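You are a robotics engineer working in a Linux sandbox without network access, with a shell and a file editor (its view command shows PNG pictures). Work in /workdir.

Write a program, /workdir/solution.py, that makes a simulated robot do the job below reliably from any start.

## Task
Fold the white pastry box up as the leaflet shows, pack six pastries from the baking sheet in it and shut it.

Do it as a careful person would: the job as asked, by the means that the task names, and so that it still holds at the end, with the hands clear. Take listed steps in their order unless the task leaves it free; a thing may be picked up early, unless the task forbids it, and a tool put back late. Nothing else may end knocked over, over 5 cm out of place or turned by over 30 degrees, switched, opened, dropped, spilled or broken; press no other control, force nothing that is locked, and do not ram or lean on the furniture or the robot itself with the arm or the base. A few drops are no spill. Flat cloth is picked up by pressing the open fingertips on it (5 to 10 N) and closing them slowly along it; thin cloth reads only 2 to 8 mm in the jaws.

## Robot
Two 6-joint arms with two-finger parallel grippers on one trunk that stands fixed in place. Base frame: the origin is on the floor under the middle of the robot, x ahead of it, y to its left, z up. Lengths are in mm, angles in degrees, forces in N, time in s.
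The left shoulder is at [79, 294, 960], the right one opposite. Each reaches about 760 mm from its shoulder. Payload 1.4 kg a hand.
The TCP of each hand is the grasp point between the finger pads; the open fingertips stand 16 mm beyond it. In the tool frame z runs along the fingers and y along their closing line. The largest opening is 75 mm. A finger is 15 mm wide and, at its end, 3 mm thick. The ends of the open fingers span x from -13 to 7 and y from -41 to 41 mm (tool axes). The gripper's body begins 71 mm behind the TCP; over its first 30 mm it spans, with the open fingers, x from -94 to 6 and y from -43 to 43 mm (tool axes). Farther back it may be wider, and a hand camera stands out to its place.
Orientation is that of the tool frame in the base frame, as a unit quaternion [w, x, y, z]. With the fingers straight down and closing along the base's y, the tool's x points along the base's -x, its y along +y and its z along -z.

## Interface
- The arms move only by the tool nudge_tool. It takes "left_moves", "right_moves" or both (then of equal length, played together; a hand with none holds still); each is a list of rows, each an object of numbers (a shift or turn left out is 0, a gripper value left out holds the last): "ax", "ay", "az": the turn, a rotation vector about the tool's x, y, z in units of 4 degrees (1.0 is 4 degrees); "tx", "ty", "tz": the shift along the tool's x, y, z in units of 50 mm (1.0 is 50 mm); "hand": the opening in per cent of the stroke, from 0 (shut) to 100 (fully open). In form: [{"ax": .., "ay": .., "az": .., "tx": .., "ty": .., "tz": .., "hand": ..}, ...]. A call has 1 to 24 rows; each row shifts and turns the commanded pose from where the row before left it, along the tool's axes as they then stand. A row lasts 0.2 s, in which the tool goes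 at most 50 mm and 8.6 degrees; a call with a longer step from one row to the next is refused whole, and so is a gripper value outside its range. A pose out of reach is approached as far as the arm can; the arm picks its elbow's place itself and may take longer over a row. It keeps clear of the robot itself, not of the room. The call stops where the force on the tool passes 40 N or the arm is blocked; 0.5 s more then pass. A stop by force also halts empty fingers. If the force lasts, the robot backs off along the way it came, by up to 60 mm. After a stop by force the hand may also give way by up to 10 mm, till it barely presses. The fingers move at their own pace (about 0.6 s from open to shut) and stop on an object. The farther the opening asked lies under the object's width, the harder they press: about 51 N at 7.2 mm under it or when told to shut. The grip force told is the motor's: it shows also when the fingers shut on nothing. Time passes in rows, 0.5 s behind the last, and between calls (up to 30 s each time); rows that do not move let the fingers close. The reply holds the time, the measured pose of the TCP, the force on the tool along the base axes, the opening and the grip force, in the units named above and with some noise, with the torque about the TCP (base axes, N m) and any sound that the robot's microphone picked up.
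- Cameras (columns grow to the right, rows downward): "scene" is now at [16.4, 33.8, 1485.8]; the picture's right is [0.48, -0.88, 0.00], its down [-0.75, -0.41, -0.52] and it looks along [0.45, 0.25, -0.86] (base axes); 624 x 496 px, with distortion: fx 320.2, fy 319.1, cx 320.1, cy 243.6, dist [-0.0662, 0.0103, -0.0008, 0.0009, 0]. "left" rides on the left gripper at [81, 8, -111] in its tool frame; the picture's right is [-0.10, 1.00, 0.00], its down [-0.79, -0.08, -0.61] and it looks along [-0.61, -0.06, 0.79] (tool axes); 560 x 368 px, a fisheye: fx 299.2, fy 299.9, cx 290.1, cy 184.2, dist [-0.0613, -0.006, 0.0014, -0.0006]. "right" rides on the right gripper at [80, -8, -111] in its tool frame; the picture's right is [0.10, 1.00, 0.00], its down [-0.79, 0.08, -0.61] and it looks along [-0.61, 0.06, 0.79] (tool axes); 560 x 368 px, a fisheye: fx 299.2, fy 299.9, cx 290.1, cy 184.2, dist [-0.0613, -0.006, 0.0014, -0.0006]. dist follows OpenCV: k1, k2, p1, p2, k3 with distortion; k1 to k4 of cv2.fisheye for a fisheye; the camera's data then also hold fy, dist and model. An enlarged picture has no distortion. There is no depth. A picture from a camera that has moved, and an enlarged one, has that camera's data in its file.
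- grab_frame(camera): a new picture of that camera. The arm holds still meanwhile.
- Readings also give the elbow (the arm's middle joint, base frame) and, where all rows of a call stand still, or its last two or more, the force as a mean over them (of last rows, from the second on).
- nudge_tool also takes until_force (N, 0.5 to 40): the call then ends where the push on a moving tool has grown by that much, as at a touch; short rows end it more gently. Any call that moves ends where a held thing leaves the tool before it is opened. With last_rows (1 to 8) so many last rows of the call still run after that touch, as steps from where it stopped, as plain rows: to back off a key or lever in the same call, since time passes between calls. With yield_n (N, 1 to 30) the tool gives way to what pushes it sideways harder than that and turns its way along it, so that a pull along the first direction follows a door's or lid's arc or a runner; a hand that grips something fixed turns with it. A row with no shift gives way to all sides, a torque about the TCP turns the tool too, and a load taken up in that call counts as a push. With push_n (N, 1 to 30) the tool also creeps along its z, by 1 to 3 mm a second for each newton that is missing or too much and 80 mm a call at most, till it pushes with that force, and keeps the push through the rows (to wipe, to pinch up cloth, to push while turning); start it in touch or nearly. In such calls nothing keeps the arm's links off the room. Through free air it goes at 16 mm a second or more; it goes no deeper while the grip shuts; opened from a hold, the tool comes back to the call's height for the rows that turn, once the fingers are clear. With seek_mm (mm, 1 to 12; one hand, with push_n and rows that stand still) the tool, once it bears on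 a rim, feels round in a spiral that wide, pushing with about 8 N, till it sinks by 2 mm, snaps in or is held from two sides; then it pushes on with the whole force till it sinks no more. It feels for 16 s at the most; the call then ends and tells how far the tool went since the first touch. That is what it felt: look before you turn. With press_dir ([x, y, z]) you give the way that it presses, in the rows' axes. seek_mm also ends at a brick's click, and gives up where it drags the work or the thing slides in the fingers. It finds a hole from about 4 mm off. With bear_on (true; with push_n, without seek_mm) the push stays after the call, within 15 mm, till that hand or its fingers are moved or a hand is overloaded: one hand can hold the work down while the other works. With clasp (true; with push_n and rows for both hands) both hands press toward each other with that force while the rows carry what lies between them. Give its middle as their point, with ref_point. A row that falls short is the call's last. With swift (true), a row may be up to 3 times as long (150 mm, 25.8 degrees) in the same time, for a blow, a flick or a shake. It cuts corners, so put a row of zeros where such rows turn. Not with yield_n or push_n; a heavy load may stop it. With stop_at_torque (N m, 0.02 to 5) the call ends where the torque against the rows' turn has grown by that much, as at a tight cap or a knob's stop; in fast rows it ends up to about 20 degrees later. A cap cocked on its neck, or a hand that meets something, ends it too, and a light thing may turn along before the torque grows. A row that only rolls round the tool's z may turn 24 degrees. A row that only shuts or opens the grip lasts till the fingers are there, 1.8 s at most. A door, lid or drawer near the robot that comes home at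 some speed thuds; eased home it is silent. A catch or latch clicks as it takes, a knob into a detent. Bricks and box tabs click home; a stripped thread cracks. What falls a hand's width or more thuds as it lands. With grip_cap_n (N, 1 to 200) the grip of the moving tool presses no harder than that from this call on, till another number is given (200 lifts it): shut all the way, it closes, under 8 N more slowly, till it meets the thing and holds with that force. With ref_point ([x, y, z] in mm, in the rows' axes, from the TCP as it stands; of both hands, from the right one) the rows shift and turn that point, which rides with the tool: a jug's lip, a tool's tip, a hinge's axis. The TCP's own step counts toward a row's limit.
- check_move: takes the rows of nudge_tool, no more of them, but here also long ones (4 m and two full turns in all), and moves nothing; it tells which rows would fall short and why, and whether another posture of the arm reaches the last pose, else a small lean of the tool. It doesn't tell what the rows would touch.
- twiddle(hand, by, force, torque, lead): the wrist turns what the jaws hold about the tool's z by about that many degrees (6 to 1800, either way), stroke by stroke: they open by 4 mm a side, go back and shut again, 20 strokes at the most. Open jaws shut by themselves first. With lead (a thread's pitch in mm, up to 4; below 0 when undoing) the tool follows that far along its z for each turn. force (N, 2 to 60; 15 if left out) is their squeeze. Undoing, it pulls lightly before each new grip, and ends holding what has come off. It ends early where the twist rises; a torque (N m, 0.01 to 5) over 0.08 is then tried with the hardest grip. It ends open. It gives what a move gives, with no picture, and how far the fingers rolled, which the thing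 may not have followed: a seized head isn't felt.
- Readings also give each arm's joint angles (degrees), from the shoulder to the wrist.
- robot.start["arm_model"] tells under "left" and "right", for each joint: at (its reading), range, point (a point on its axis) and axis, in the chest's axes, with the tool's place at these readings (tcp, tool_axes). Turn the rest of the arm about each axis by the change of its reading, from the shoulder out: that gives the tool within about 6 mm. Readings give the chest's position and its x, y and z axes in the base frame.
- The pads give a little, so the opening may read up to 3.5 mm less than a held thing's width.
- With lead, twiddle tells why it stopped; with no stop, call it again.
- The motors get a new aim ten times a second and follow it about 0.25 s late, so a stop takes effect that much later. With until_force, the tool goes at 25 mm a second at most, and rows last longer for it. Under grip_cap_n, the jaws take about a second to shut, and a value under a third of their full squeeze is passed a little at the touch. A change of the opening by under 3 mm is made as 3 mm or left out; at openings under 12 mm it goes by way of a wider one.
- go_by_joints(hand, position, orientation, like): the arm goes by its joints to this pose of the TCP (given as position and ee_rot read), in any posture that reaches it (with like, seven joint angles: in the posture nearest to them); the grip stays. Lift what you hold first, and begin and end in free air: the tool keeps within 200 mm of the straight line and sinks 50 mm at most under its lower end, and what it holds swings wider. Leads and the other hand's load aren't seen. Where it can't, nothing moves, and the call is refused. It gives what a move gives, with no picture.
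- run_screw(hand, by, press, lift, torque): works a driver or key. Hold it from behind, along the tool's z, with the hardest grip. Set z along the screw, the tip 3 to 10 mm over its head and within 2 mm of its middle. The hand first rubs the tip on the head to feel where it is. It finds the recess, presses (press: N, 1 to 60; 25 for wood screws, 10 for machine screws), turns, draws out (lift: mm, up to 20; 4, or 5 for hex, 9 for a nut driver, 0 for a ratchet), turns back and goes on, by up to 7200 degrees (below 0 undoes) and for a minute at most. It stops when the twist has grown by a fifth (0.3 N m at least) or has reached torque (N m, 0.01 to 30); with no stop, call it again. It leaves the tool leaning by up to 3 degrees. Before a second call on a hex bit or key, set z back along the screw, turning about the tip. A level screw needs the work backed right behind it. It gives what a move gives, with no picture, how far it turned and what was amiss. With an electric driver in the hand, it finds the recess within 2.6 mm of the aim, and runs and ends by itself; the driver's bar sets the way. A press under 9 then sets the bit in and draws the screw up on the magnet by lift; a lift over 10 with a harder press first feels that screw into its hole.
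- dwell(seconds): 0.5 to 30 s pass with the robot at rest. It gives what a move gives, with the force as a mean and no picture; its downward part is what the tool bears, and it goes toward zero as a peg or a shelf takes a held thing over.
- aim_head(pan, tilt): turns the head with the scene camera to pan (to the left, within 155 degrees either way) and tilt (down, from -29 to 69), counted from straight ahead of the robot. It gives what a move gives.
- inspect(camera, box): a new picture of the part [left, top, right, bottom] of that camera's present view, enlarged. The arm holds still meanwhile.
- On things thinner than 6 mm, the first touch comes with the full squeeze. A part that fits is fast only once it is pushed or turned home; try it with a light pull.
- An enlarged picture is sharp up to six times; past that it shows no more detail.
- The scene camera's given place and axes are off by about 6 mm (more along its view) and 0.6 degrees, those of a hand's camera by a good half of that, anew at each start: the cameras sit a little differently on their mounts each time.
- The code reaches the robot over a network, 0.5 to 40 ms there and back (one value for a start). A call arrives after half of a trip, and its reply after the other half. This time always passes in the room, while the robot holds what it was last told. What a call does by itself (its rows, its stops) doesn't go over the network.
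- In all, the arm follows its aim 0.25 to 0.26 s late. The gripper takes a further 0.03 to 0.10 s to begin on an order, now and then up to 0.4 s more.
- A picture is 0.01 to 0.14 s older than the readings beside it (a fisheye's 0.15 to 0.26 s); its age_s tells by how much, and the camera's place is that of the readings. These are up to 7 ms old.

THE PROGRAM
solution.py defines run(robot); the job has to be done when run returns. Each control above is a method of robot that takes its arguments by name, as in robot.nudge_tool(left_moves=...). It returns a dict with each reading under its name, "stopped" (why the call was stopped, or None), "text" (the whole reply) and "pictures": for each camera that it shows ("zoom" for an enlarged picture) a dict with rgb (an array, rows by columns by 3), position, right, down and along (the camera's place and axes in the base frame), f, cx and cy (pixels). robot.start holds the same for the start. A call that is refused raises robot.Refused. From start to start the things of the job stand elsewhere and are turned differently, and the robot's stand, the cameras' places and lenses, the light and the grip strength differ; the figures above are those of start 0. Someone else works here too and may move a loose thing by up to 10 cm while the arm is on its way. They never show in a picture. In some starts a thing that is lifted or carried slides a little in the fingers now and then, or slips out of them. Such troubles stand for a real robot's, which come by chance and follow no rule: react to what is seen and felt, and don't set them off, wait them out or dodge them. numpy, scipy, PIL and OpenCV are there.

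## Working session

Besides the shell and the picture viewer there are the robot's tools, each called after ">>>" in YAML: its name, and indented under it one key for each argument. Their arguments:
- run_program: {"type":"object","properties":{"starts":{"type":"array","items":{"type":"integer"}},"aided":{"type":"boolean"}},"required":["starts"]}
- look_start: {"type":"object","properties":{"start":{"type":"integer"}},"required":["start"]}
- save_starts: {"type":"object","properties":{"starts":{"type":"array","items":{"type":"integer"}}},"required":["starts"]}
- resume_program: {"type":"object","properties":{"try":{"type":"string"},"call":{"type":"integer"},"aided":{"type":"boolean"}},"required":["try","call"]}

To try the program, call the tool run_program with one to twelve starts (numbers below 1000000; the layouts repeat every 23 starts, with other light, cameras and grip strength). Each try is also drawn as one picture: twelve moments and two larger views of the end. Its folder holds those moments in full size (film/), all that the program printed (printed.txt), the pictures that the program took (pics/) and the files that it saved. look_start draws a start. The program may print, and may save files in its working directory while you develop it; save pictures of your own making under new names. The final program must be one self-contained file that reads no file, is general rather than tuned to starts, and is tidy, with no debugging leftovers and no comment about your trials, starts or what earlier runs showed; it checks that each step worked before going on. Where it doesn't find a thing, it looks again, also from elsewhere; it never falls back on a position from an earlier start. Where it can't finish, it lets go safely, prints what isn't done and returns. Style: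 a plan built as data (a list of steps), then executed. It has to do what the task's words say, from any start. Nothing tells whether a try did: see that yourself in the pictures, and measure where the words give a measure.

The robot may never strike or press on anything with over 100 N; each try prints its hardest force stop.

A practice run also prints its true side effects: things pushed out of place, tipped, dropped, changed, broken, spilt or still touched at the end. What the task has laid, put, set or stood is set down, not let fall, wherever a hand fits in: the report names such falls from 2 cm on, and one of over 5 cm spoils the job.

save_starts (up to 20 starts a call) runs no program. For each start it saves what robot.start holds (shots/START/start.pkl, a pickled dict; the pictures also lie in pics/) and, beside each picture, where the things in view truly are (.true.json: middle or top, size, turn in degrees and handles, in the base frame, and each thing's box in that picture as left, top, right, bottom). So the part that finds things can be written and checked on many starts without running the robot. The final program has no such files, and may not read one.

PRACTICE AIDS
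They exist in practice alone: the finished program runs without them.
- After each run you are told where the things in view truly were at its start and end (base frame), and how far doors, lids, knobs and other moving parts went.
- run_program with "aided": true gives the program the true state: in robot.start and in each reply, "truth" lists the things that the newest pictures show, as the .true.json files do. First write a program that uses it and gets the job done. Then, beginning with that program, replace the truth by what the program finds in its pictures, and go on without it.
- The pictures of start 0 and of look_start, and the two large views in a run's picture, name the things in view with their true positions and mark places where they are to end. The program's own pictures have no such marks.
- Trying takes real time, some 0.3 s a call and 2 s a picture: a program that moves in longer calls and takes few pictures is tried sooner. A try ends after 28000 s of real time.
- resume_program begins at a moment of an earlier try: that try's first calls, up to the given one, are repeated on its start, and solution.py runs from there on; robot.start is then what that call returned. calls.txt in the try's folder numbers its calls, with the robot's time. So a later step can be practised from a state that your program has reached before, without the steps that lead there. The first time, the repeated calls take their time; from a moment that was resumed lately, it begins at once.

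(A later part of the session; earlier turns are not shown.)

>>> run_program:
  starts: [6,7,18,19]
  aided: true

```text
start 6: the program ran to its end; ended at 1282 s after 723 calls; force stops 0; side effects: none; picture: runs/070_start6/film.png
truly, at the start (base frame, mm): white pastry box middle [434.0, 279.0, 741.0], turned -34.0 degrees; pastry middle [502.0, -172.0, 753.0], turned -59.0 degrees; white pastry box inside top [435.0, 280.0, 743.0], turned -34.0 degrees; pastry middle [350.0, -138.0, 753.0], turned 14.0 degrees; pastry middle [485.0, -248.0, 753.0], turned -152.0 degrees; pastry middle [332.0, -214.0, 753.0], turned -128.0 degrees; pastry middle [408.0, -231.0, 753.0], turned -37.0 degrees; pastry middle [426.0, -155.0, 753.0], turned -159.0 degrees; white pastry box inner wall middle [353.0, 156.0, 741.0], turned to 0.0 degrees (shut 90.0, open 0.0); white pastry box wall top middle [366.0, 176.0, 741.0], turned to -0.0 degrees (shut 90.0, open 0.0); white pastry box front wall middle [380.0, 197.0, 741.0], turned to -0.0 degrees (shut 90.0, open 0.0); baking sheet middle [417.0, -193.0, 744.0], turned -13.0 degrees; white pastry box left front ear middle [277.0, 263.0, 741.0], turned to -0.0 degrees (shut 90.0, open 0.0); white pastry box right front ear middle [481.0, 127.0, 741.0], turned to -0.0 degrees (shut 90.0, open 0.0); white pastry box left side middle [332.0, 347.0, 741.0], turned to 0.0 degrees (shut 90.0, open 0.0); white pastry box right side middle [537.0, 211.0, 741.0], turned to 0.0 degrees (shut 90.0, open 0.0)
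truly, at the end (base frame, mm): white pastry box middle [443.0, 233.0, 741.0], turned 27.0 degrees; white pastry box inside top [443.0, 235.0, 743.0], turned 27.0 degrees; pastry middle [447.0, 214.0, 752.0], turned 7.0 degrees; pastry middle [404.0, 184.0, 752.0], turned -124.0 degrees; white pastry box back wall middle [409.0, 303.0, 763.0], turned to 87.2 degrees (shut 90.0, open 0.0); white pastry box lid middle [440.0, 240.0, 781.0], turned to 95.4 degrees (shut 90.0, open 0.0); white pastry box right lid wing middle [528.0, 281.0, 765.0], turned to 91.2 degrees (shut 90.0, open 0.0); white pastry box left lid wing middle [355.0, 194.0, 765.0], turned to 91.4 degrees (shut 90.0, open 0.0); white pastry box right side middle [534.0, 279.0, 763.0], turned to 89.7 degrees (shut 90.0, open 0.0); white pastry box left side middle [353.0, 188.0, 763.0], turned to 89.7 degrees (shut 90.0, open 0.0); baking sheet middle [417.0, -193.0, 744.0], turned -13.0 degrees; white pastry box wall top middle [477.0, 168.0, 785.0], turned to 84.3 degrees (shut 90.0, open 0.0); white pastry box lid flap middle [473.0, 175.0, 761.0], turned to 84.2 degrees (shut 90.0, open 0.0); white pastry box inner wall middle [475.0, 171.0, 764.0], turned to 94.8 degrees (shut 90.0, open 0.0); white pastry box front wall middle [478.0, 165.0, 763.0], turned to 89.3 degrees (shut 90.0, open 0.0)
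truly, parts that move: white pastry box inner wall turns from 90 (shut) to 0 (open) degrees: 0 at the start, 0 to 107.7 on the way, 94.8 at the end; white pastry box wall top turns from 90 (shut) to 0 (open) degrees: -0 at the start, -0 to 98.6 on the way, 84.3 at the end; white pastry box front wall turns from 90 (shut) to 0 (open) degrees: -0 at the start, -1.8 to 90.8 on the way, 89.3 at the end; white pastry box left front ear turns from 90 (shut) to 0 (open) degrees: -0 at the start, -37 to 150.2 on the way, 89.5 at the end; white pastry box right front ear turns from 90 (shut) to 0 (open) degrees: -0 at the start, -36.1 to 151 on the way, 89.5 at the end; white pastry box left side turns from 90 (shut) to 0 (open) degrees: 0 at the start, 0 to 150.3 on the way, 89.7 at the end; white pastry box right side turns from 90 (shut) to 0 (open) degrees: 0 at the start, 0 to 150.2 on the way, 89.7 at the end; white pastry box left back ear turns from 90 (shut) to 0 (open) degrees: 0 at the start, -37.6 to 151.3 on the way, 89.4 at the end
pack six pastries: a move was stopped in row 3 (right hand): the held thing left the tool; the commanded pose is now the measured one
all done

start 7: the program ran to its end; ended at 950 s after 579 calls; force stops 0; side effects: none; picture: runs/070_start7/film.png
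truly, at the start (base frame, mm): white pastry box middle [329.0, 216.0, 741.0], turned -8.0 degrees; pastry middle [366.0, -137.0, 753.0], turned -49.0 degrees; white pastry box inside top [329.0, 218.0, 743.0], turned -8.0 degrees; pastry middle [331.0, -308.0, 753.0], turned 146.0 degrees; pastry middle [311.0, -232.0, 753.0], turned -99.0 degrees; pastry middle [291.0, -157.0, 753.0], turned 169.0 degrees; pastry middle [407.0, -288.0, 753.0], turned -121.0 degrees; pastry middle [387.0, -212.0, 753.0], turned 139.0 degrees; white pastry box inner wall middle [308.0, 70.0, 741.0], turned to 0.0 degrees (shut 90.0, open 0.0); white pastry box wall top middle [312.0, 94.0, 741.0], turned to -0.0 degrees (shut 90.0, open 0.0); white pastry box front wall middle [315.0, 119.0, 741.0], turned to -0.0 degrees (shut 90.0, open 0.0); white pastry box left front ear middle [193.0, 134.0, 741.0], turned to -0.0 degrees (shut 90.0, open 0.0); baking sheet middle [349.0, -222.0, 744.0], turned -75.0 degrees; white pastry box right front ear middle [437.0, 99.0, 741.0], turned to -0.0 degrees (shut 90.0, open 0.0); white pastry box left side middle [207.0, 233.0, 741.0], turned to 0.0 degrees (shut 90.0, open 0.0); white pastry box right side middle [451.0, 198.0, 741.0], turned to 0.0 degrees (shut 90.0, open 0.0)
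truly, at the end (base frame, mm): white pastry box middle [374.0, 239.0, 741.0], turned 23.0 degrees; pastry middle [366.0, -137.0, 753.0], turned -49.0 degrees; white pastry box inside top [373.0, 240.0, 743.0], turned 23.0 degrees; pastry middle [331.0, -308.0, 753.0], turned 146.0 degrees; pastry middle [311.0, -232.0, 753.0], turned -99.0 degrees; pastry middle [291.0, -157.0, 753.0], turned 169.0 degrees; pastry middle [407.0, -288.0, 753.0], turned -121.0 degrees; pastry middle [387.0, -212.0, 753.0], turned 139.0 degrees; white pastry box lid flap middle [264.0, 496.0, 742.0], turned to 0.6 degrees (shut 90.0, open 0.0); white pastry box lid middle [299.0, 415.0, 741.0], turned to -0.0 degrees (shut 90.0, open 0.0); white pastry box right lid wing middle [402.0, 462.0, 742.0], turned to 1.3 degrees (shut 90.0, open 0.0); white pastry box left lid wing middle [193.0, 372.0, 742.0], turned to 0.3 degrees (shut 90.0, open 0.0); white pastry box back wall middle [335.0, 329.0, 741.0], turned to 0.0 degrees (shut 90.0, open 0.0); white pastry box right back ear middle [416.0, 337.0, 763.0], turned to 89.9 degrees (shut 90.0, open 0.0); white pastry box left back ear middle [274.0, 275.0, 763.0], turned to 90.5 degrees (shut 90.0, open 0.0); baking sheet middle [349.0, -222.0, 744.0], turned -75.0 degrees
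truly, parts that move: white pastry box inner wall turns from 90 (shut) to 0 (open) degrees: 0 at the start, 0 to 111 on the way, 96.3 at the end; white pastry box wall top turns from 90 (shut) to 0 (open) degrees: -0 at the start, -0 to 98.1 on the way, 82.7 at the end; white pastry box front wall turns from 90 (shut) to 0 (open) degrees: -0 at the start, -2.1 to 90.8 on the way, 89.4 at the end; white pastry box left front ear turns from 90 (shut) to 0 (open) degrees: -0 at the start, -33.6 to 150.8 on the way, 89.5 at the end; white pastry box right front ear turns from 90 (shut) to 0 (open) degrees: -0 at the start, -36.3 to 151.6 on the way, 89.5 at the end; white pastry box left side turns from 90 (shut) to 0 (open) degrees: 0 at the start, 0 to 149.5 on the way, 89.5 at the end; white pastry box right side turns from 90 (shut) to 0 (open) degrees: 0 at the start, 0 to 150.2 on the way, 89.6 at the end; white pastry box lid flap turns from 90 (shut) to 0 (open) degrees: 0 at the start, 0 to 0.6 on the way, 0.6 at the end
prise a side up: a move was stopped in row 7 (left hand): the held thing left the tool; the commanded pose is now the measured one
roll the inner wall in till its tabs click: the inner wall does not go over
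roll the inner wall in till its tabs click: the inner wall does not go over
roll the inner wall in till its tabs click: the inner wall does not go over
roll the inner wall in till its tabs click: the inner wall does not go over
Not done: roll the inner wall in till its tabs click

start 18: the program ran to its end; ended at 1287 s after 721 calls; force stops 0; side effects: none; picture: runs/070_start18/film.png
truly, at the start (base frame, mm): white pastry box middle [461.0, 198.0, 741.0], turned 18.0 degrees; pastry middle [349.0, -257.0, 753.0], turned 44.0 degrees; white pastry box inside top [461.0, 199.0, 743.0], turned 18.0 degrees; pastry middle [510.0, -325.0, 753.0], turned -150.0 degrees; pastry middle [354.0, -335.0, 753.0], turned 137.0 degrees; pastry middle [505.0, -247.0, 753.0], turned 68.0 degrees; pastry middle [432.0, -330.0, 753.0], turned 38.0 degrees; pastry middle [427.0, -252.0, 753.0], turned 160.0 degrees; white pastry box left front ear middle [376.0, 64.0, 741.0], turned to -0.0 degrees (shut 90.0, open 0.0); white pastry box left side middle [344.0, 159.0, 741.0], turned to 0.0 degrees (shut 90.0, open 0.0); baking sheet middle [429.0, -291.0, 744.0], turned -176.0 degrees; white pastry box left back ear middle [314.0, 252.0, 741.0], turned to 0.0 degrees (shut 90.0, open 0.0); white pastry box front wall middle [492.0, 105.0, 741.0], turned to -0.0 degrees (shut 90.0, open 0.0); white pastry box wall top middle [500.0, 81.0, 741.0], turned to -0.0 degrees (shut 90.0, open 0.0); white pastry box inner wall middle [508.0, 58.0, 741.0], turned to 0.0 degrees (shut 90.0, open 0.0); white pastry box back wall middle [430.0, 291.0, 741.0], turned to -0.0 degrees (shut 90.0, open 0.0)
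truly, at the end (base frame, mm): white pastry box middle [428.0, 245.0, 741.0], turned 30.0 degrees; white pastry box inside top [427.0, 247.0, 743.0], turned 30.0 degrees; white pastry box back wall middle [389.0, 313.0, 763.0], turned to 87.2 degrees (shut 90.0, open 0.0); white pastry box right back ear middle [458.0, 347.0, 763.0], turned to 89.3 degrees (shut 90.0, open 0.0); white pastry box left back ear middle [324.0, 271.0, 763.0], turned to 89.4 degrees (shut 90.0, open 0.0); baking sheet middle [429.0, -291.0, 744.0], turned -176.0 degrees; white pastry box lid middle [424.0, 251.0, 781.0], turned to 95.4 degrees (shut 90.0, open 0.0); white pastry box right lid wing middle [509.0, 297.0, 765.0], turned to 91.7 degrees (shut 90.0, open 0.0); white pastry box left lid wing middle [341.0, 202.0, 765.0], turned to 92.1 degrees (shut 90.0, open 0.0); white pastry box right side middle [516.0, 295.0, 763.0], turned to 89.9 degrees (shut 90.0, open 0.0); white pastry box left side middle [339.0, 195.0, 763.0], turned to 89.7 degrees (shut 90.0, open 0.0); white pastry box wall top middle [464.0, 181.0, 785.0], turned to 79.8 degrees (shut 90.0, open 0.0); white pastry box lid flap middle [460.0, 189.0, 761.0], turned to 84.2 degrees (shut 90.0, open 0.0); white pastry box inner wall middle [462.0, 185.0, 765.0], turned to 99.1 degrees (shut 90.0, open 0.0); red t-shirt middle [661.0, 608.0, 778.0], its own corners (two of the hem, then the upper outer ends) [[661.0, 534.0, 741.0], [647.0, 607.0, 741.0], [754.0, 661.0, 741.0], [576.0, 558.0, 741.0]], the middle of its top edge [670.0, 686.0, 747.0], 19% lying open; white pastry box front wall middle [466.0, 178.0, 763.0], turned to 89.4 degrees (shut 90.0, open 0.0)
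truly, parts that move: white pastry box left front ear turns from 90 (shut) to 0 (open) degrees: -0 at the start, -28.7 to 150.5 on the way, 89.5 at the end; white pastry box left side turns from 90 (shut) to 0 (open) degrees: 0 at the start, 0 to 148.3 on the way, 89.7 at the end; white pastry box left back ear turns from 90 (shut) to 0 (open) degrees: 0 at the start, -29.4 to 150.2 on the way, 89.4 at the end; white pastry box front wall turns from 90 (shut) to 0 (open) degrees: -0 at the start, -2.2 to 90.8 on the way, 89.4 at the end; white pastry box wall top turns from 90 (shut) to 0 (open) degrees: -0 at the start, -0 to 98.7 on the way, 79.8 at the end; white pastry box inner wall turns from 90 (shut) to 0 (open) degrees: 0 at the start, 0 to 109.1 on the way, 99.1 at the end; white pastry box back wall turns from 90 (shut) to 0 (open) degrees: -0 at the start, -1 to 90.6 on the way, 87.2 at the end; white pastry box lid flap turns from 90 (shut) to 0 (open) degrees: 0 at the start, 0 to 102.2 on the way, 84.2 at the end
all done

start 19: the program ran to its end; ended at 376 s after 210 calls; force stops 0; side effects: none; picture: runs/070_start19/film.png
truly, at the start (base frame, mm): white pastry box middle [400.0, 205.0, 741.0], turned -28.0 degrees; pastry middle [442.0, -367.0, 753.0], turned 158.0 degrees; white pastry box inside top [401.0, 206.0, 743.0], turned -28.0 degrees; pastry middle [338.0, -251.0, 753.0], turned 85.0 degrees; pastry middle [500.0, -315.0, 753.0], turned 16.0 degrees; pastry middle [396.0, -199.0, 753.0], turned -8.0 degrees; pastry middle [448.0, -257.0, 753.0], turned 108.0 degrees; pastry middle [390.0, -309.0, 753.0], turned -14.0 degrees; white pastry box inner wall middle [331.0, 74.0, 741.0], turned to 0.0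 degrees (shut 90.0, open 0.0); white pastry box wall top middle [343.0, 96.0, 741.0], turned to -0.0 degrees (shut 90.0, open 0.0); baking sheet middle [419.0, -283.0, 744.0], turned 132.0 degrees; white pastry box front wall middle [354.0, 118.0, 741.0], turned to -0.0 degrees (shut 90.0, open 0.0); white pastry box left front ear middle [245.0, 173.0, 741.0], turned to -0.0 degrees (shut 90.0, open 0.0); white pastry box right front ear middle [462.0, 59.0, 741.0], turned to -0.0 degrees (shut 90.0, open 0.0); white pastry box left side middle [291.0, 262.0, 741.0], turned to 0.0 degrees (shut 90.0, open 0.0); white pastry box right side middle [509.0, 147.0, 741.0], turned to 0.0 degrees (shut 90.0, open 0.0)
truly, at the end (base frame, mm): white pastry box middle [465.0, 204.0, 742.0], turned -38.0 degrees; pastry middle [442.0, -367.0, 753.0], turned 158.0 degrees; white pastry box inside top [466.0, 205.0, 743.0], turned -38.0 degrees; pastry middle [338.0, -251.0, 753.0], turned 85.0 degrees; pastry middle [500.0, -315.0, 753.0], turned 16.0 degrees; pastry middle [396.0, -199.0, 753.0], turned -8.0 degrees; pastry middle [448.0, -257.0, 753.0], turned 108.0 degrees; pastry middle [390.0, -309.0, 753.0], turned -14.0 degrees; white pastry box left back ear middle [428.0, 356.0, 745.0], turned to 0.3 degrees (shut 90.0, open 0.0); white pastry box left lid wing middle [494.0, 427.0, 742.0], turned to 0.2 degrees (shut 90.0, open 0.0); white pastry box left side middle [368.0, 279.0, 745.0], turned to 9.7 degrees (shut 90.0, open 0.0); baking sheet middle [419.0, -283.0, 744.0], turned 132.0 degrees; white pastry box left front ear middle [307.0, 200.0, 745.0], turned to -0.0 degrees (shut 90.0, open 0.0); white pastry box back wall middle [525.0, 282.0, 742.0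], turned to -0.0 degrees (shut 90.0, open 0.0); white pastry box lid middle [582.0, 355.0, 742.0], turned to -0.0 degrees (shut 90.0, open 0.0); white pastry box lid flap middle [637.0, 425.0, 741.0], turned to 0.0 degrees (shut 90.0, open 0.0)
truly, parts that move: white pastry box inner wall turns from 90 (shut) to 0 (open) degrees: 0 at the start, 0 to 0 on the way, 0 at the end; white pastry box wall top turns from 90 (shut) to 0 (open) degrees: -0 at the start, -0 to -0 on the way, -0 at the end; white pastry box front wall turns from 90 (shut) to 0 (open) degrees: -0 at the start, -0 to 0.2 on the way, 0 at the end; white pastry box left front ear turns from 90 (shut) to 0 (open) degrees: -0 at the start, -0 to -0 on the way, -0 at the end; white pastry box right front ear turns from 90 (shut) to 0 (open) degrees: -0 at the start, -0 to -0 on the way, 0 at the end; white pastry box left side turns from 90 (shut) to 0 (open) degrees: 0 at the start, -0.1 to 26 on the way, 9.7 at the end; white pastry box right side turns from 90 (shut) to 0 (open) degrees: 0 at the start, 0 to 0 on the way, 0 at the end; white pastry box left lid wing turns from 90 (shut) to 0 (open) degrees: 0 at the start, 0 to 0.2 on the way, 0.2 at the end
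Not done: prise a side up
```

```bash
cd /workdir; dev/sum 070; W=150 dev/lg 070_19 0 2 | tail -36
```

```text
--- 070_start18: 0:0 1:47 2:82 3:82 4:118 5:146 6:160 7:192 8:214 9:233 10:268 11:295 12:354 13:381 14:408 15:447 16:474 17:511 18:641 99:721 
      1 [721 1276s] q264/302 [426.4 239.3  28.6] rbe=78 bw=87 l=95 rlw=88 llw=79 lf=60 | err [-0.7  0.3 -0.1] rbe-11 rlw-4 llw-13 lf-25 WRONG ls=90 
      1 ALL DONE
      1 end 1276s real 2498s
--- 070_start19: 0:0 1:46 
      1 SHORT ["left hand out of reach, approached as far as the arm can: row 9 (row 9: the arm would meet the robot's body; short by 5.0 mm and 1.0
      1 NOT DONE prise a side up
      1 end 376s real 552s
--- 070_start6: 0:0 1:46 2:81 3:81 4:117 5:145 6:159 7:191 8:213 9:233 10:254 11:281 12:341 13:368 14:395 15:423 16:450 17:497 18:643 99:723 
      1 FAILED pack six pastries a move was stopped in row 3 (right hand): the held thing left the tool; the commanded pose is now the measured one
      1 [723 1272s] q263/301 [428.2 234.8  26.9] rbe=78 bw=86 l=95 rlw=77 llw=79 lf=59 | err [0.1 0.2 0. ] rbe-11 rlw-14 llw-12 wt-4 lf-25 iw+5 WRON
      1 ALL DONE
      1 end 1272s real 2471s
--- 070_start7: 0:0 1:47 2:93 3:93 4:129 5:157 6:171 7:204 8:226 9:246 10:283 11:326 
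      1 FAILED prise a side up a move was stopped in row 7 (left hand): the held thing left the tool; the commanded pose is now the measured one
      4 FAILED roll the inner wall in till its tabs click the inner wall does not go over
      1 NOT DONE roll the inner wall in till its tabs click
      1 end 950s real 1952s
 pose [424.9 202.6 -24.3] here margin 15.0 of 1
 lever ((25.0), -1) 1.0 gap 44.7 exp 51.6 [-3.1 -1.8 1.1]
[85 140s] q332/348 [443.2 196.6 -23.3] ls=2 | err [-0.1 -0. 0.1] 
 pose [443.2 196.6 -23.3] here margin 15.0 of 1
 lever ((25.0), -1) 2.3 gap 44.7 exp 51.5 [-4.3 -1.6 1.2]
[100 168s] q323/339 [476. 176. -27.4] ls=2 | err [0.3 0.2 0.2] 
 pose [440. 250. -27.4] margin 12.0 of 1
 dragged [-1.4 8.8 2.4] [ -1.9 2.5 -10.8]
ASTRAY left False [-0. 2.1 -0.7 0.6 -0.6 -0. ]
[110 184s] q330/342 [443.8 232.3 -30.9] | err [-0.5 0.2 -0.1] 
 pose [443.8 232.3 -30.9] here margin 15.0 of 1
 lever ((-25.0), -1) 2.1 gap 45.2 exp 51.5 [-0.1 -1.2 1.1]
[124 212s] q339/358 [478.4 212.7 -30.6] ls=1 | err [-0.4 0.3 -0.1] 
 pose [478.4 212.7 -30.6] here margin 15.0 of 1
 lever ((-25.0), -1) 1.4 gap 42.6 exp 51.5 [-3.2 -1.8 1.3]
[138 242s] q326/339 [507.1 197.4 -30.6] ls=2 | err [-0.4 0.3 -0. ] 
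 pose [440. 250. -30.6] margin 12.0 of 1
 dragged [0.9 5.4 2.2] [ -3.3 1.8 -10.8]
[148 258s] q320/338 [453.1 238.6 -34.8] | err [-0.1 -0.1 -0.2] 
 pose [453.1 238.6 -34.8] here margin 12.6 of 1
 lever ((-50.0), -1) 1.8 gap 46.1 exp 51.5 [-5.1 -0.5 0.9]
[161 284s] q320/338 [464.4 234.9 -33.6] ls=3 | err [ 0.1 0.3 -0. ] 
 pose [464.4 234.9 -33.6] here margin 14.7 of 1
 lever ((-50.0), -1) 2.6 gap 44.7 exp 51.5 [-3.3 -0.6 1.2]
[174 309s] q328/347 [496.9 216.9 -35.5] ls=8 | err [0.1 0.2 0. ] 
 pose [496.9 216.9 -35.5] here margin 7.4 of 1
 lever ((-50.0), -1) 7.8 gap 60.3 exp 68.0 [-1.9 -0.2 1.2]
[187 336s] q334/360 [508.8 211.4 -33.7] ls=9 | err [-0.1 -0. -0.1] 
 pose [440. 220. -33.7] margin 7.0 of 5
 dragged [-7.1 5.1 2.5] [ -3.6 -0. -11.6]
[197 351s] q321/338 [449.3 222.8 -37.7] | err [-0.1 0.4 -0.1] 
 pose [449.3 222.8 -37.7] here margin 9.6 of 1
 lever ((-50.0), -1) 8.4 gap 63.5 exp 68.0 [-3.1 -1.8 1. ]
[210 376s] q311/329 [462.1 214.1 -36.2] ls=9 | err [ 0.1 0.1 -0. ] 
NOT DONE prise a side up
end 376s real 552s
```

```bash
cd /workdir; W=170 dev/lg 070_7 11 11 | grep -v "gain" | head -50; for s in 6 18; do W=150 dev/lg 070_$s 11 11 | tail -8; done
```

```text
== 11 roll the inner wall in till its tabs click (call 326)
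 pose [380. 230. 22.] margin 10.9 of 2
 take ('left side', 43.1, 1, 0, 0=14.0), 89)
 pinch 2.5 [-0.9 1.6 -1.4] [-0.2 -0.7 1.6]
[339 672s] q353/367 [382.6 229.9 21.9] ls=88 | err [-0.5 0.3 -0.2] 
 pose [382.6 229.9 21.9] here margin 13.9 of 1
 roll (-20, -55, 1)
 top (10, 10, 85, 1)
 hold (20, -70, -90, (30, 35)) [-1.6 -0.6 -0.2] F [ -0.9 -0. -17.5]
 near [2.4 1.2 1.1] [-0.2 -4.3 1.3]
 persist stopped in row 1 (right hand): the held thing left the tool; the commanded pose is now the measured one
 down [-52.6 -48.5 3.6] F [ 0.2 -0.3 -6.7] gap 27.4 fw=89 wt=97 iw=59
 squeezed 8.4 [-52. -66.7 4.5] fw=90 wt=69 iw=111
 reset left False [-0.1 -0.2 -0.1 0. -0. 0.2]
 pressed 8.4 [ 83.2 -69.6 47.8] fw=90 wt=70 iw=111
SOUND ['heard: click, click']
 opened [ 83.2 -69.3 46.1] fw=89 wt=85 iw=94
 reset right False [ 0.1 -0.5 0.2 -0.3 0. 0.2]
[387 730s] q280/298 [382.7 230.8 21.6] fw=89 wt=8 iw=107 | err [-0.1 0.4 0.1] 
 pose [382.7 230.8 21.6] here margin 13.9 of 2
 roll (-20, -55, 1)
 top (10, 10, 85, 1)
 hold (20, -70, -90, (30, 35)) [-1.9 -2.6 -0.1] F [ -0.9 0.3 -17. ]
 near [ 1.8 -0.6 0.7] [ 2.6 -25.3 -2.1]
 down [ -64.5 -127.5 1.8] F [ 0.9 8.1 -10.4] gap 25.8 fw=89 wt=84 iw=95
 squeezed 0.0 [ -64.3 -122. 0.8] fw=89 wt=84 iw=95
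 down [ -64.3 -125.6 2.4] F [ 0.8 7.2 -13.5] gap 23.5 fw=89 wt=84 iw=95
 squeezed 0.0 [ -64.2 -121.4 0.7] fw=89 wt=84 iw=95
 down [ -64.3 -125. 2. ] F [ 0.7 7. -13.4] gap 19.6 fw=89 wt=84 iw=95
 squeezed 0.0 [ -64.3 -121.3 0.9] fw=89 wt=84 iw=95
FAILED roll the inner wall in till its tabs click the inner wall does not go over
[435 784s] q277/298 [382.6 230.8 21.6] fw=89 wt=8 iw=105 | err [-0.3 0.3 0.1] 
 pose [382.6 230.8 21.6] here margin 13.9 of 2
 roll (-20, -55, 1)
 top (10, 10, 85, 1)
 hold (20, -70, -90, (30, 35)) [-2.6 -1. 0. ] F [ -1. 0. -17.4]
 near [ 0.8 -0.8 0.7] [ 2.2 -24.7 -1.6]
 down [ -65.8 -125.7 1.9] F [ 1.2 8.1 -10.6] gap 25.8 fw=89 wt=84 iw=96
 squeezed 0.0 [ -65.5 -121.1 0.7] fw=89 wt=84 iw=96
 down [ -65.7 -125. 2.2] F [ 1.2 7.5 -13.9] gap 23.0 fw=89 wt=84 iw=96
 squeezed 0.0 [ -65.6 -120.6 0.5] fw=89 wt=84 iw=96
 down [ -65.8 -123.5 2.3] F [ 0.9 6.8 -13.5] gap 19.9 fw=89 wt=84 iw=96
 squeezed 0.0 [ -65.7 -119.5 1. ] fw=89 wt=84 iw=96
FAILED roll the inner wall in till its tabs click the inner wall does not go over
[483 838s] q279/298 [382.5 230.8 21.5] fw=89 wt=8 iw=105 | err [-0.4 0.4 0. ] 
 pose [382.5 230.8 21.5] here margin 13.9 of 2
 roll (-20, -55, 1)
 top (10, 10, 85, 1)
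 hold (20, -70, -90, (30, 35)) [-2.3 -0.5 -0.2] F [ -0.9 -0. -17.5]
 near [ 1.1 -2.1 0. ] [ 2.1 -24.2 -1.5]
 gain 0.8 miss [ 2.3 1.7 -2.3] F [-0.4 -0.5 -7.6] gap 28.9 28.7 fw=91 wt=98 iw=40
 down [-52.7 -47.9 7.1] F [ 0.5 0.5 -8.7] gap 27.2 fw=90 wt=98 iw=57
 squeezed 8.5 [-52. -67.4 7.3] fw=90 wt=73 iw=108
 pressed 8.3 [ 86.1 -73.9 47.7] fw=90 wt=73 iw=108
SOUND ['heard: click, click']
 opened [ 86.2 -73.6 45.8] fw=89 wt=86 iw=93
ASTRAY left False [ 0.1 0.3 -2. 1.3 -0.3 -0. ]
[341 633s] q269/285 [377.4 230.7 21.5] fw=89 wt=80 iw=100 | err [-0. 0.4 0.1] 
 gain 0.8 miss [ 1.9 -0.5 0.3] F [ 0.1 0.4 -9.4] gap 42.2 42.3 fw=91 wt=99 iw=26
 gain 0.8 miss [ 2.2 1.1 -2.7] F [-0.4 -0.3 -7.5] gap 26.9 28.7 fw=91 wt=98 iw=46
 down [-53.6 -47. 6.6] F [ 1.2 0.9 -9. ] gap 27.8 fw=90 wt=98 iw=57
 squeezed 8.3 [-53.1 -67.1 6.8] fw=90 wt=71 iw=109
 pressed 8.3 [ 86.9 -70.3 48.3] fw=90 wt=71 iw=109
SOUND ['heard: click, click']
 opened [ 87.1 -70. 47.3] fw=90 wt=80 iw=100
[354 659s] q281/298 [384.3 231.1 23. ] fw=89 wt=80 iw=100 | err [-0.7 0.5 -0.4] 
```

```bash
cd /workdir; ls; wc -l src/*; cat dev/mk; cat dev/sum; cat dev/lg
```

```text
dev
old
pics
runs
shots
solution.py
src
start0
survey.py
    68 src/a_base.py
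   512 src/b_arm.py
   215 src/c_box.py
   370 src/d_see.py
   310 src/e_eyes.py
   665 src/f_hands.py
   196 src/g_plan.py
  2336 total
#!/bin/bash
# mk 'python settings'  -> development build;  mk final -> clean build
cd /workdir
if [ "$1" = final ]; then cat src/[a-z]_*.py | grep -v '  #D$' > solution.py
else (cat src/[a-z]_*.py dev/devlib.py; echo '# ---- launch'; echo "$1") > solution.py; fi
python3 -c "exec(compile(open('solution.py').read(),'solution.py','exec'))" && echo built
#!/bin/bash
# sum RUN : the notable lines of each start
for d in /workdir/runs/$1_start*; do echo "--- $(basename $d): $(grep '^== ' $d/log.txt | awk '{printf "%s:%s ", $2, $NF}' | tr -d ')')"; grep -h "FAILED\|BLIND\|WRONG\|DONE\|Error\|^end\|SHORT" $d/log.txt | cut -c1-${W:-140} | uniq -c | head -${N:-14}; done
#!/bin/bash
# lg RUN_START [from-step [to-step]]
awk -v a=${2:-0} -v b=${3:-99} '/^== /{n=$2} n>=a&&n<=b' /workdir/runs/${1%_*}_start${1#*_}/log.txt | sed -E "s/Grasp\(name=|length=|, depth|side=|along=|slant=//g; s/ +/ /g" | cut -c1-${W:-170}
```

```bash
cd /workdir; cat src/g_plan.py
```

```text
# ---------------------------------------------------------------- the job

PLACES = [(u, v) for v in (36, -24) for u in (58, 0, -58)]


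class Job(Hands):
    """The steps of the job. Each is one attempt, made on the state that the last look gave."""

    def __init__(self, body, eyes):
        super().__init__(body, eyes)
        self.bends = {}             # how far each crease was last bent
        self.laid = []              # where in the box pastries were set down
        self.calibrated = False

    def find_blank(self):
        self.body.park(*self.body.arms)
        self.box = self.seen = self.eyes.calibrate(self.eyes.survey())
        self.calibrated = True

    def prise_either(self):
        """Prise up the easier side, going on with one that has begun to rise; one that points away could not be grasped."""
        def away(name):
            crease = self.box.crease(name)
            return crease.out @ unit((crease.origin - self.left.points[0]) * vec(1, 1, 0))

        def ease(name):
            return min(self.rehearse(Job.lever, (name,), self.box), 7) + 2 * (self.box.fold(name) > 5) - away(name)

        self.lever(max((name for name in SIDES if away(name) < 0.45), key=ease))

    def overbend(self, name, rest, most):
        """How far to bend the crease for it to come to rest at that angle."""
        if name in self.bends and self.box.fold(name) > 0.45 * self.bends[name]:
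            to = self.bends[name] * rest / self.box.fold(name)
        else:
            to = rest / self.kept
        self.bends = {**self.bends, name: min(to, most)}
        return self.bends[name]

    def fold_side(self, name):
        first = next((side for side in SIDES if side in self.bends and self.box.fold(side) > 55), None)
        if first:
            self.kept = np.clip(self.box.fold(first) / self.bends[first], 0.45, 0.75)
        self.bend_side(name, self.overbend(name, UPRIGHT if first else 77, 165))

    def fold_ear(self, name):
        self.bend_ear(name, self.overbend(name, 88, 165))

    def fold_flap(self, name, rest, moment):
        self.bend_flap(name, self.overbend(name, rest, 165), moment)

    def packed(self):
        """The pastries that were laid in the box and lie well inside it."""
        inside = [place for place in self.pastries if (np.abs(self.box.local(place)[:2] - (0, 8)) < (78, 51)).all()]
        return [place for place in inside if any(np.linalg.norm(self.box.local(place) - spot) < 30 for spot in self.laid)]

    def pack_one(self):
        packed = self.packed()
        loose = [place for place in self.pastries if not any(place is other for other in packed)]
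        source = min(loose or [self.eyes.hidden_pastry(self.box, packed)], key=lambda place: np.linalg.norm(self.box.local(place)))
        spots = [(u + du, v + dv) for u, v in PLACES for du, dv in sorted(product((0, -5, 5, -10, 10), (0, -5, 5)), key=np.linalg.norm)]
        targets = [self.box.at(u, v, CARD + PASTRY_HEIGHT / 2) for u, v in spots]
        target = max(targets, key=lambda spot: min([np.linalg.norm((spot - place)[:2]) for place in packed] + [51]))
        arm, picking, placing = self.pastry_ways(source, target)
        self.carry_in(arm, self.pick_pastry(arm, picking, source), placing)
        self.laid = self.laid + [self.box.local(target)]
        self.lay_pastry(arm, placing)

    def shut(self):
        self.swing_lid()
        self.tuck()

    def rehearse(self, action, arguments, box):
        """The least margin that the action would have with the box at that pose; below 0 where it cannot be done."""
        job = copy(self)
        job.body, job.eyes = Rehearsal(self.body), Foresight(self.eyes.room)
        job.left, job.right = job.body.arms
        job.pastries = [box.at(self.box.local(place)) if self.box.holds(place) else place for place in self.pastries]
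        job.box = box
        job.expect({})
        try:
            action(job, *arguments)
        except OutOfReach:
            return -1.0
        return min(arm.tightest for arm in job.body.arms)

    def pose_for(self, step, slack):
        """The pose nearest to the step's station that is clear of the other things and lets the hands do the step."""
        box = self.box
        station = replace(step.station, folds=box.folds, yaw=box.yaw if step.station.yaw is None else step.station.yaw)
        poses = [station.moved(change) for change in product(range(-45, 46, 15), range(-75, 121, 15), step.turns)]
        leeways = self.eyes.room.leeway(box, [(pose.x, pose.y, pose.yaw) for pose in poses])
        ranked = sorted([(station.apart(pose) + 6 * max(22 - leeway, 0), pose) for pose, leeway in zip(poses, leeways) if leeway > -15]
                        + [(station.apart(box) - slack, box)], key=lambda item: item[0])
        tried = []
        for _, pose in ranked:
            if pose is box or all(pose.apart(other) > 28 for _, other in tried if other is not box):
                tried.append((self.rehearse(step.action, step.arguments, pose) + 3 * (pose is box), pose))
                if tried[-1][0] >= step.margin or len(tried) >= 45:
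                    break
        margin, pose = max(tried, key=lambda item: item[0])
        log('  pose', vec(pose.x, pose.y, pose.yaw), 'here' if pose is box else '', 'margin', margin, 'of', len(tried))  #D
        if margin < 2.1:
            raise OutOfReach("there is no place for the box at which the hands can do this")
        return pose

    def attempt(self, step):
        for slides in range(5 if step.station else 0):
            pose = self.pose_for(step, step.slack + 15 * slides)
            if pose is self.box:
                break
            slide = self.carry_toward if max(map(self.box.fold, SIDES)) >= PRISED else self.drag_toward
            slide(pose)
            self.look()
        step.action(self, *step.arguments)


@dataclass
class Step:
    text: str
    done: callable              # tells from the job's last look whether the step is done
    action: callable
    arguments: tuple = ()
    station: Box = None         # about where the box has to lie for it
    slack: float = 35           # how far off the box may be left
    turns: tuple = (0, -8, 8, -16, 16)
    margin: float = 7
    tries: int = 5


def stands(name, least):
    return lambda job: job.box.fold(name) >= least


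def plan():
    across, along = Box(400, 290, -92), Box(425, 245, -12)
    steps = [Step("find the flat blank", lambda job: job.calibrated, Job.find_blank, tries=4),
             Step("prise a side up", lambda job: max(map(job.box.fold, SIDES)) >= PRISED, Job.prise_either, (), Box(440, 280, None), 60,
                  turns=(0,), tries=10)]
    for name in SIDES:
        steps += [Step(f"prise the {name} up", stands(name, PRISED), Job.lever, (name,), across, 60, tries=10)]
    for name in SIDES:
        steps += [Step(f"fold the {name} up", stands(name, 85), Job.fold_side, (name,), across, 45, tries=6)]
    for name in ("right back ear", "right front ear", "left back ear", "left front ear"):
        steps += [Step(f"fold the {name} in", stands(name, 81), Job.fold_ear, (name,), along, 60)]
    return steps + [
        Step("fold the front wall up", stands("front wall", 42), Job.tip_up, ("front wall", 91, 10), Box(420, 300, 0), turns=(0, -6, 6)),
        Step("roll the inner wall in till its tabs click", lambda job: job.box.rolled(), Job.roll_over, (),
             Box(410, 230, 22), 20),
        Step("fold the back wall and the lid up", stands("back wall", 12), Job.tip_up, ("back wall", 48, 1), Box(420, 270, -7), turns=(0, -6, 6)),
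        Step("fold the lid's flap in", stands("lid flap", 52), Job.fold_flap, ("lid flap", 59, 0.36), Box(460, 245, 15)),
        Step("fold the lid's right wing in", stands("right lid wing", 87), Job.fold_flap, ("right lid wing", 92, 0.25), Box(365, 345, -86),
             60, (0, -10, 10, -20, -30)),
        Step("fold the lid's left wing in", stands("left lid wing", 87), Job.fold_flap, ("left lid wing", 92, 0.25), Box(365, 290, -80),
             90, (0, -10, 10, -20, 20)),
        Step("stand the back wall up", stands("back wall", 33), Job.stand_back_wall, (), Box(425, 240, 27), 15),
        Step("pack six pastries", lambda job: len(job.packed()) >= 6, Job.pack_one, (), Box(370, 170, 15), 70, tries=16),
        Step("shut the lid", lambda job: job.box.fold("back wall") + job.box.fold("lid") > 176, Job.shut, (), Box(425, 240, 27), 15,
             margin=4),
    ]


def carry_out(job, step):
    """Look, and try the step till it is seen to be done."""
    seen = True
    for _ in range(step.tries):
        if seen and step.done(job):
            return True
        try:
            if seen:
                job.attempt(step)
        except Failed as reason:
            print(f"{step.text}: {reason}")
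            log('FAILED', step.text, reason)  #D
            job.let_go()
        try:
            if job.calibrated:
                job.look()
            seen = True
        except Failed as reason:
            print(f"{step.text}: {reason}")
            log('BLIND', step.text, reason)  #D
            seen = False
    return seen and step.done(job)


def run(robot):
    body = Body(robot)
    job, steps = Job(body, Eyes(body)), plan()
    for number, step in enumerate(steps):
        if not carry_out(job, step):
            print("Not done: " + "; ".join(later.text for later in steps[number:]))
            return
    print("The box is folded, packed and shut.")
```

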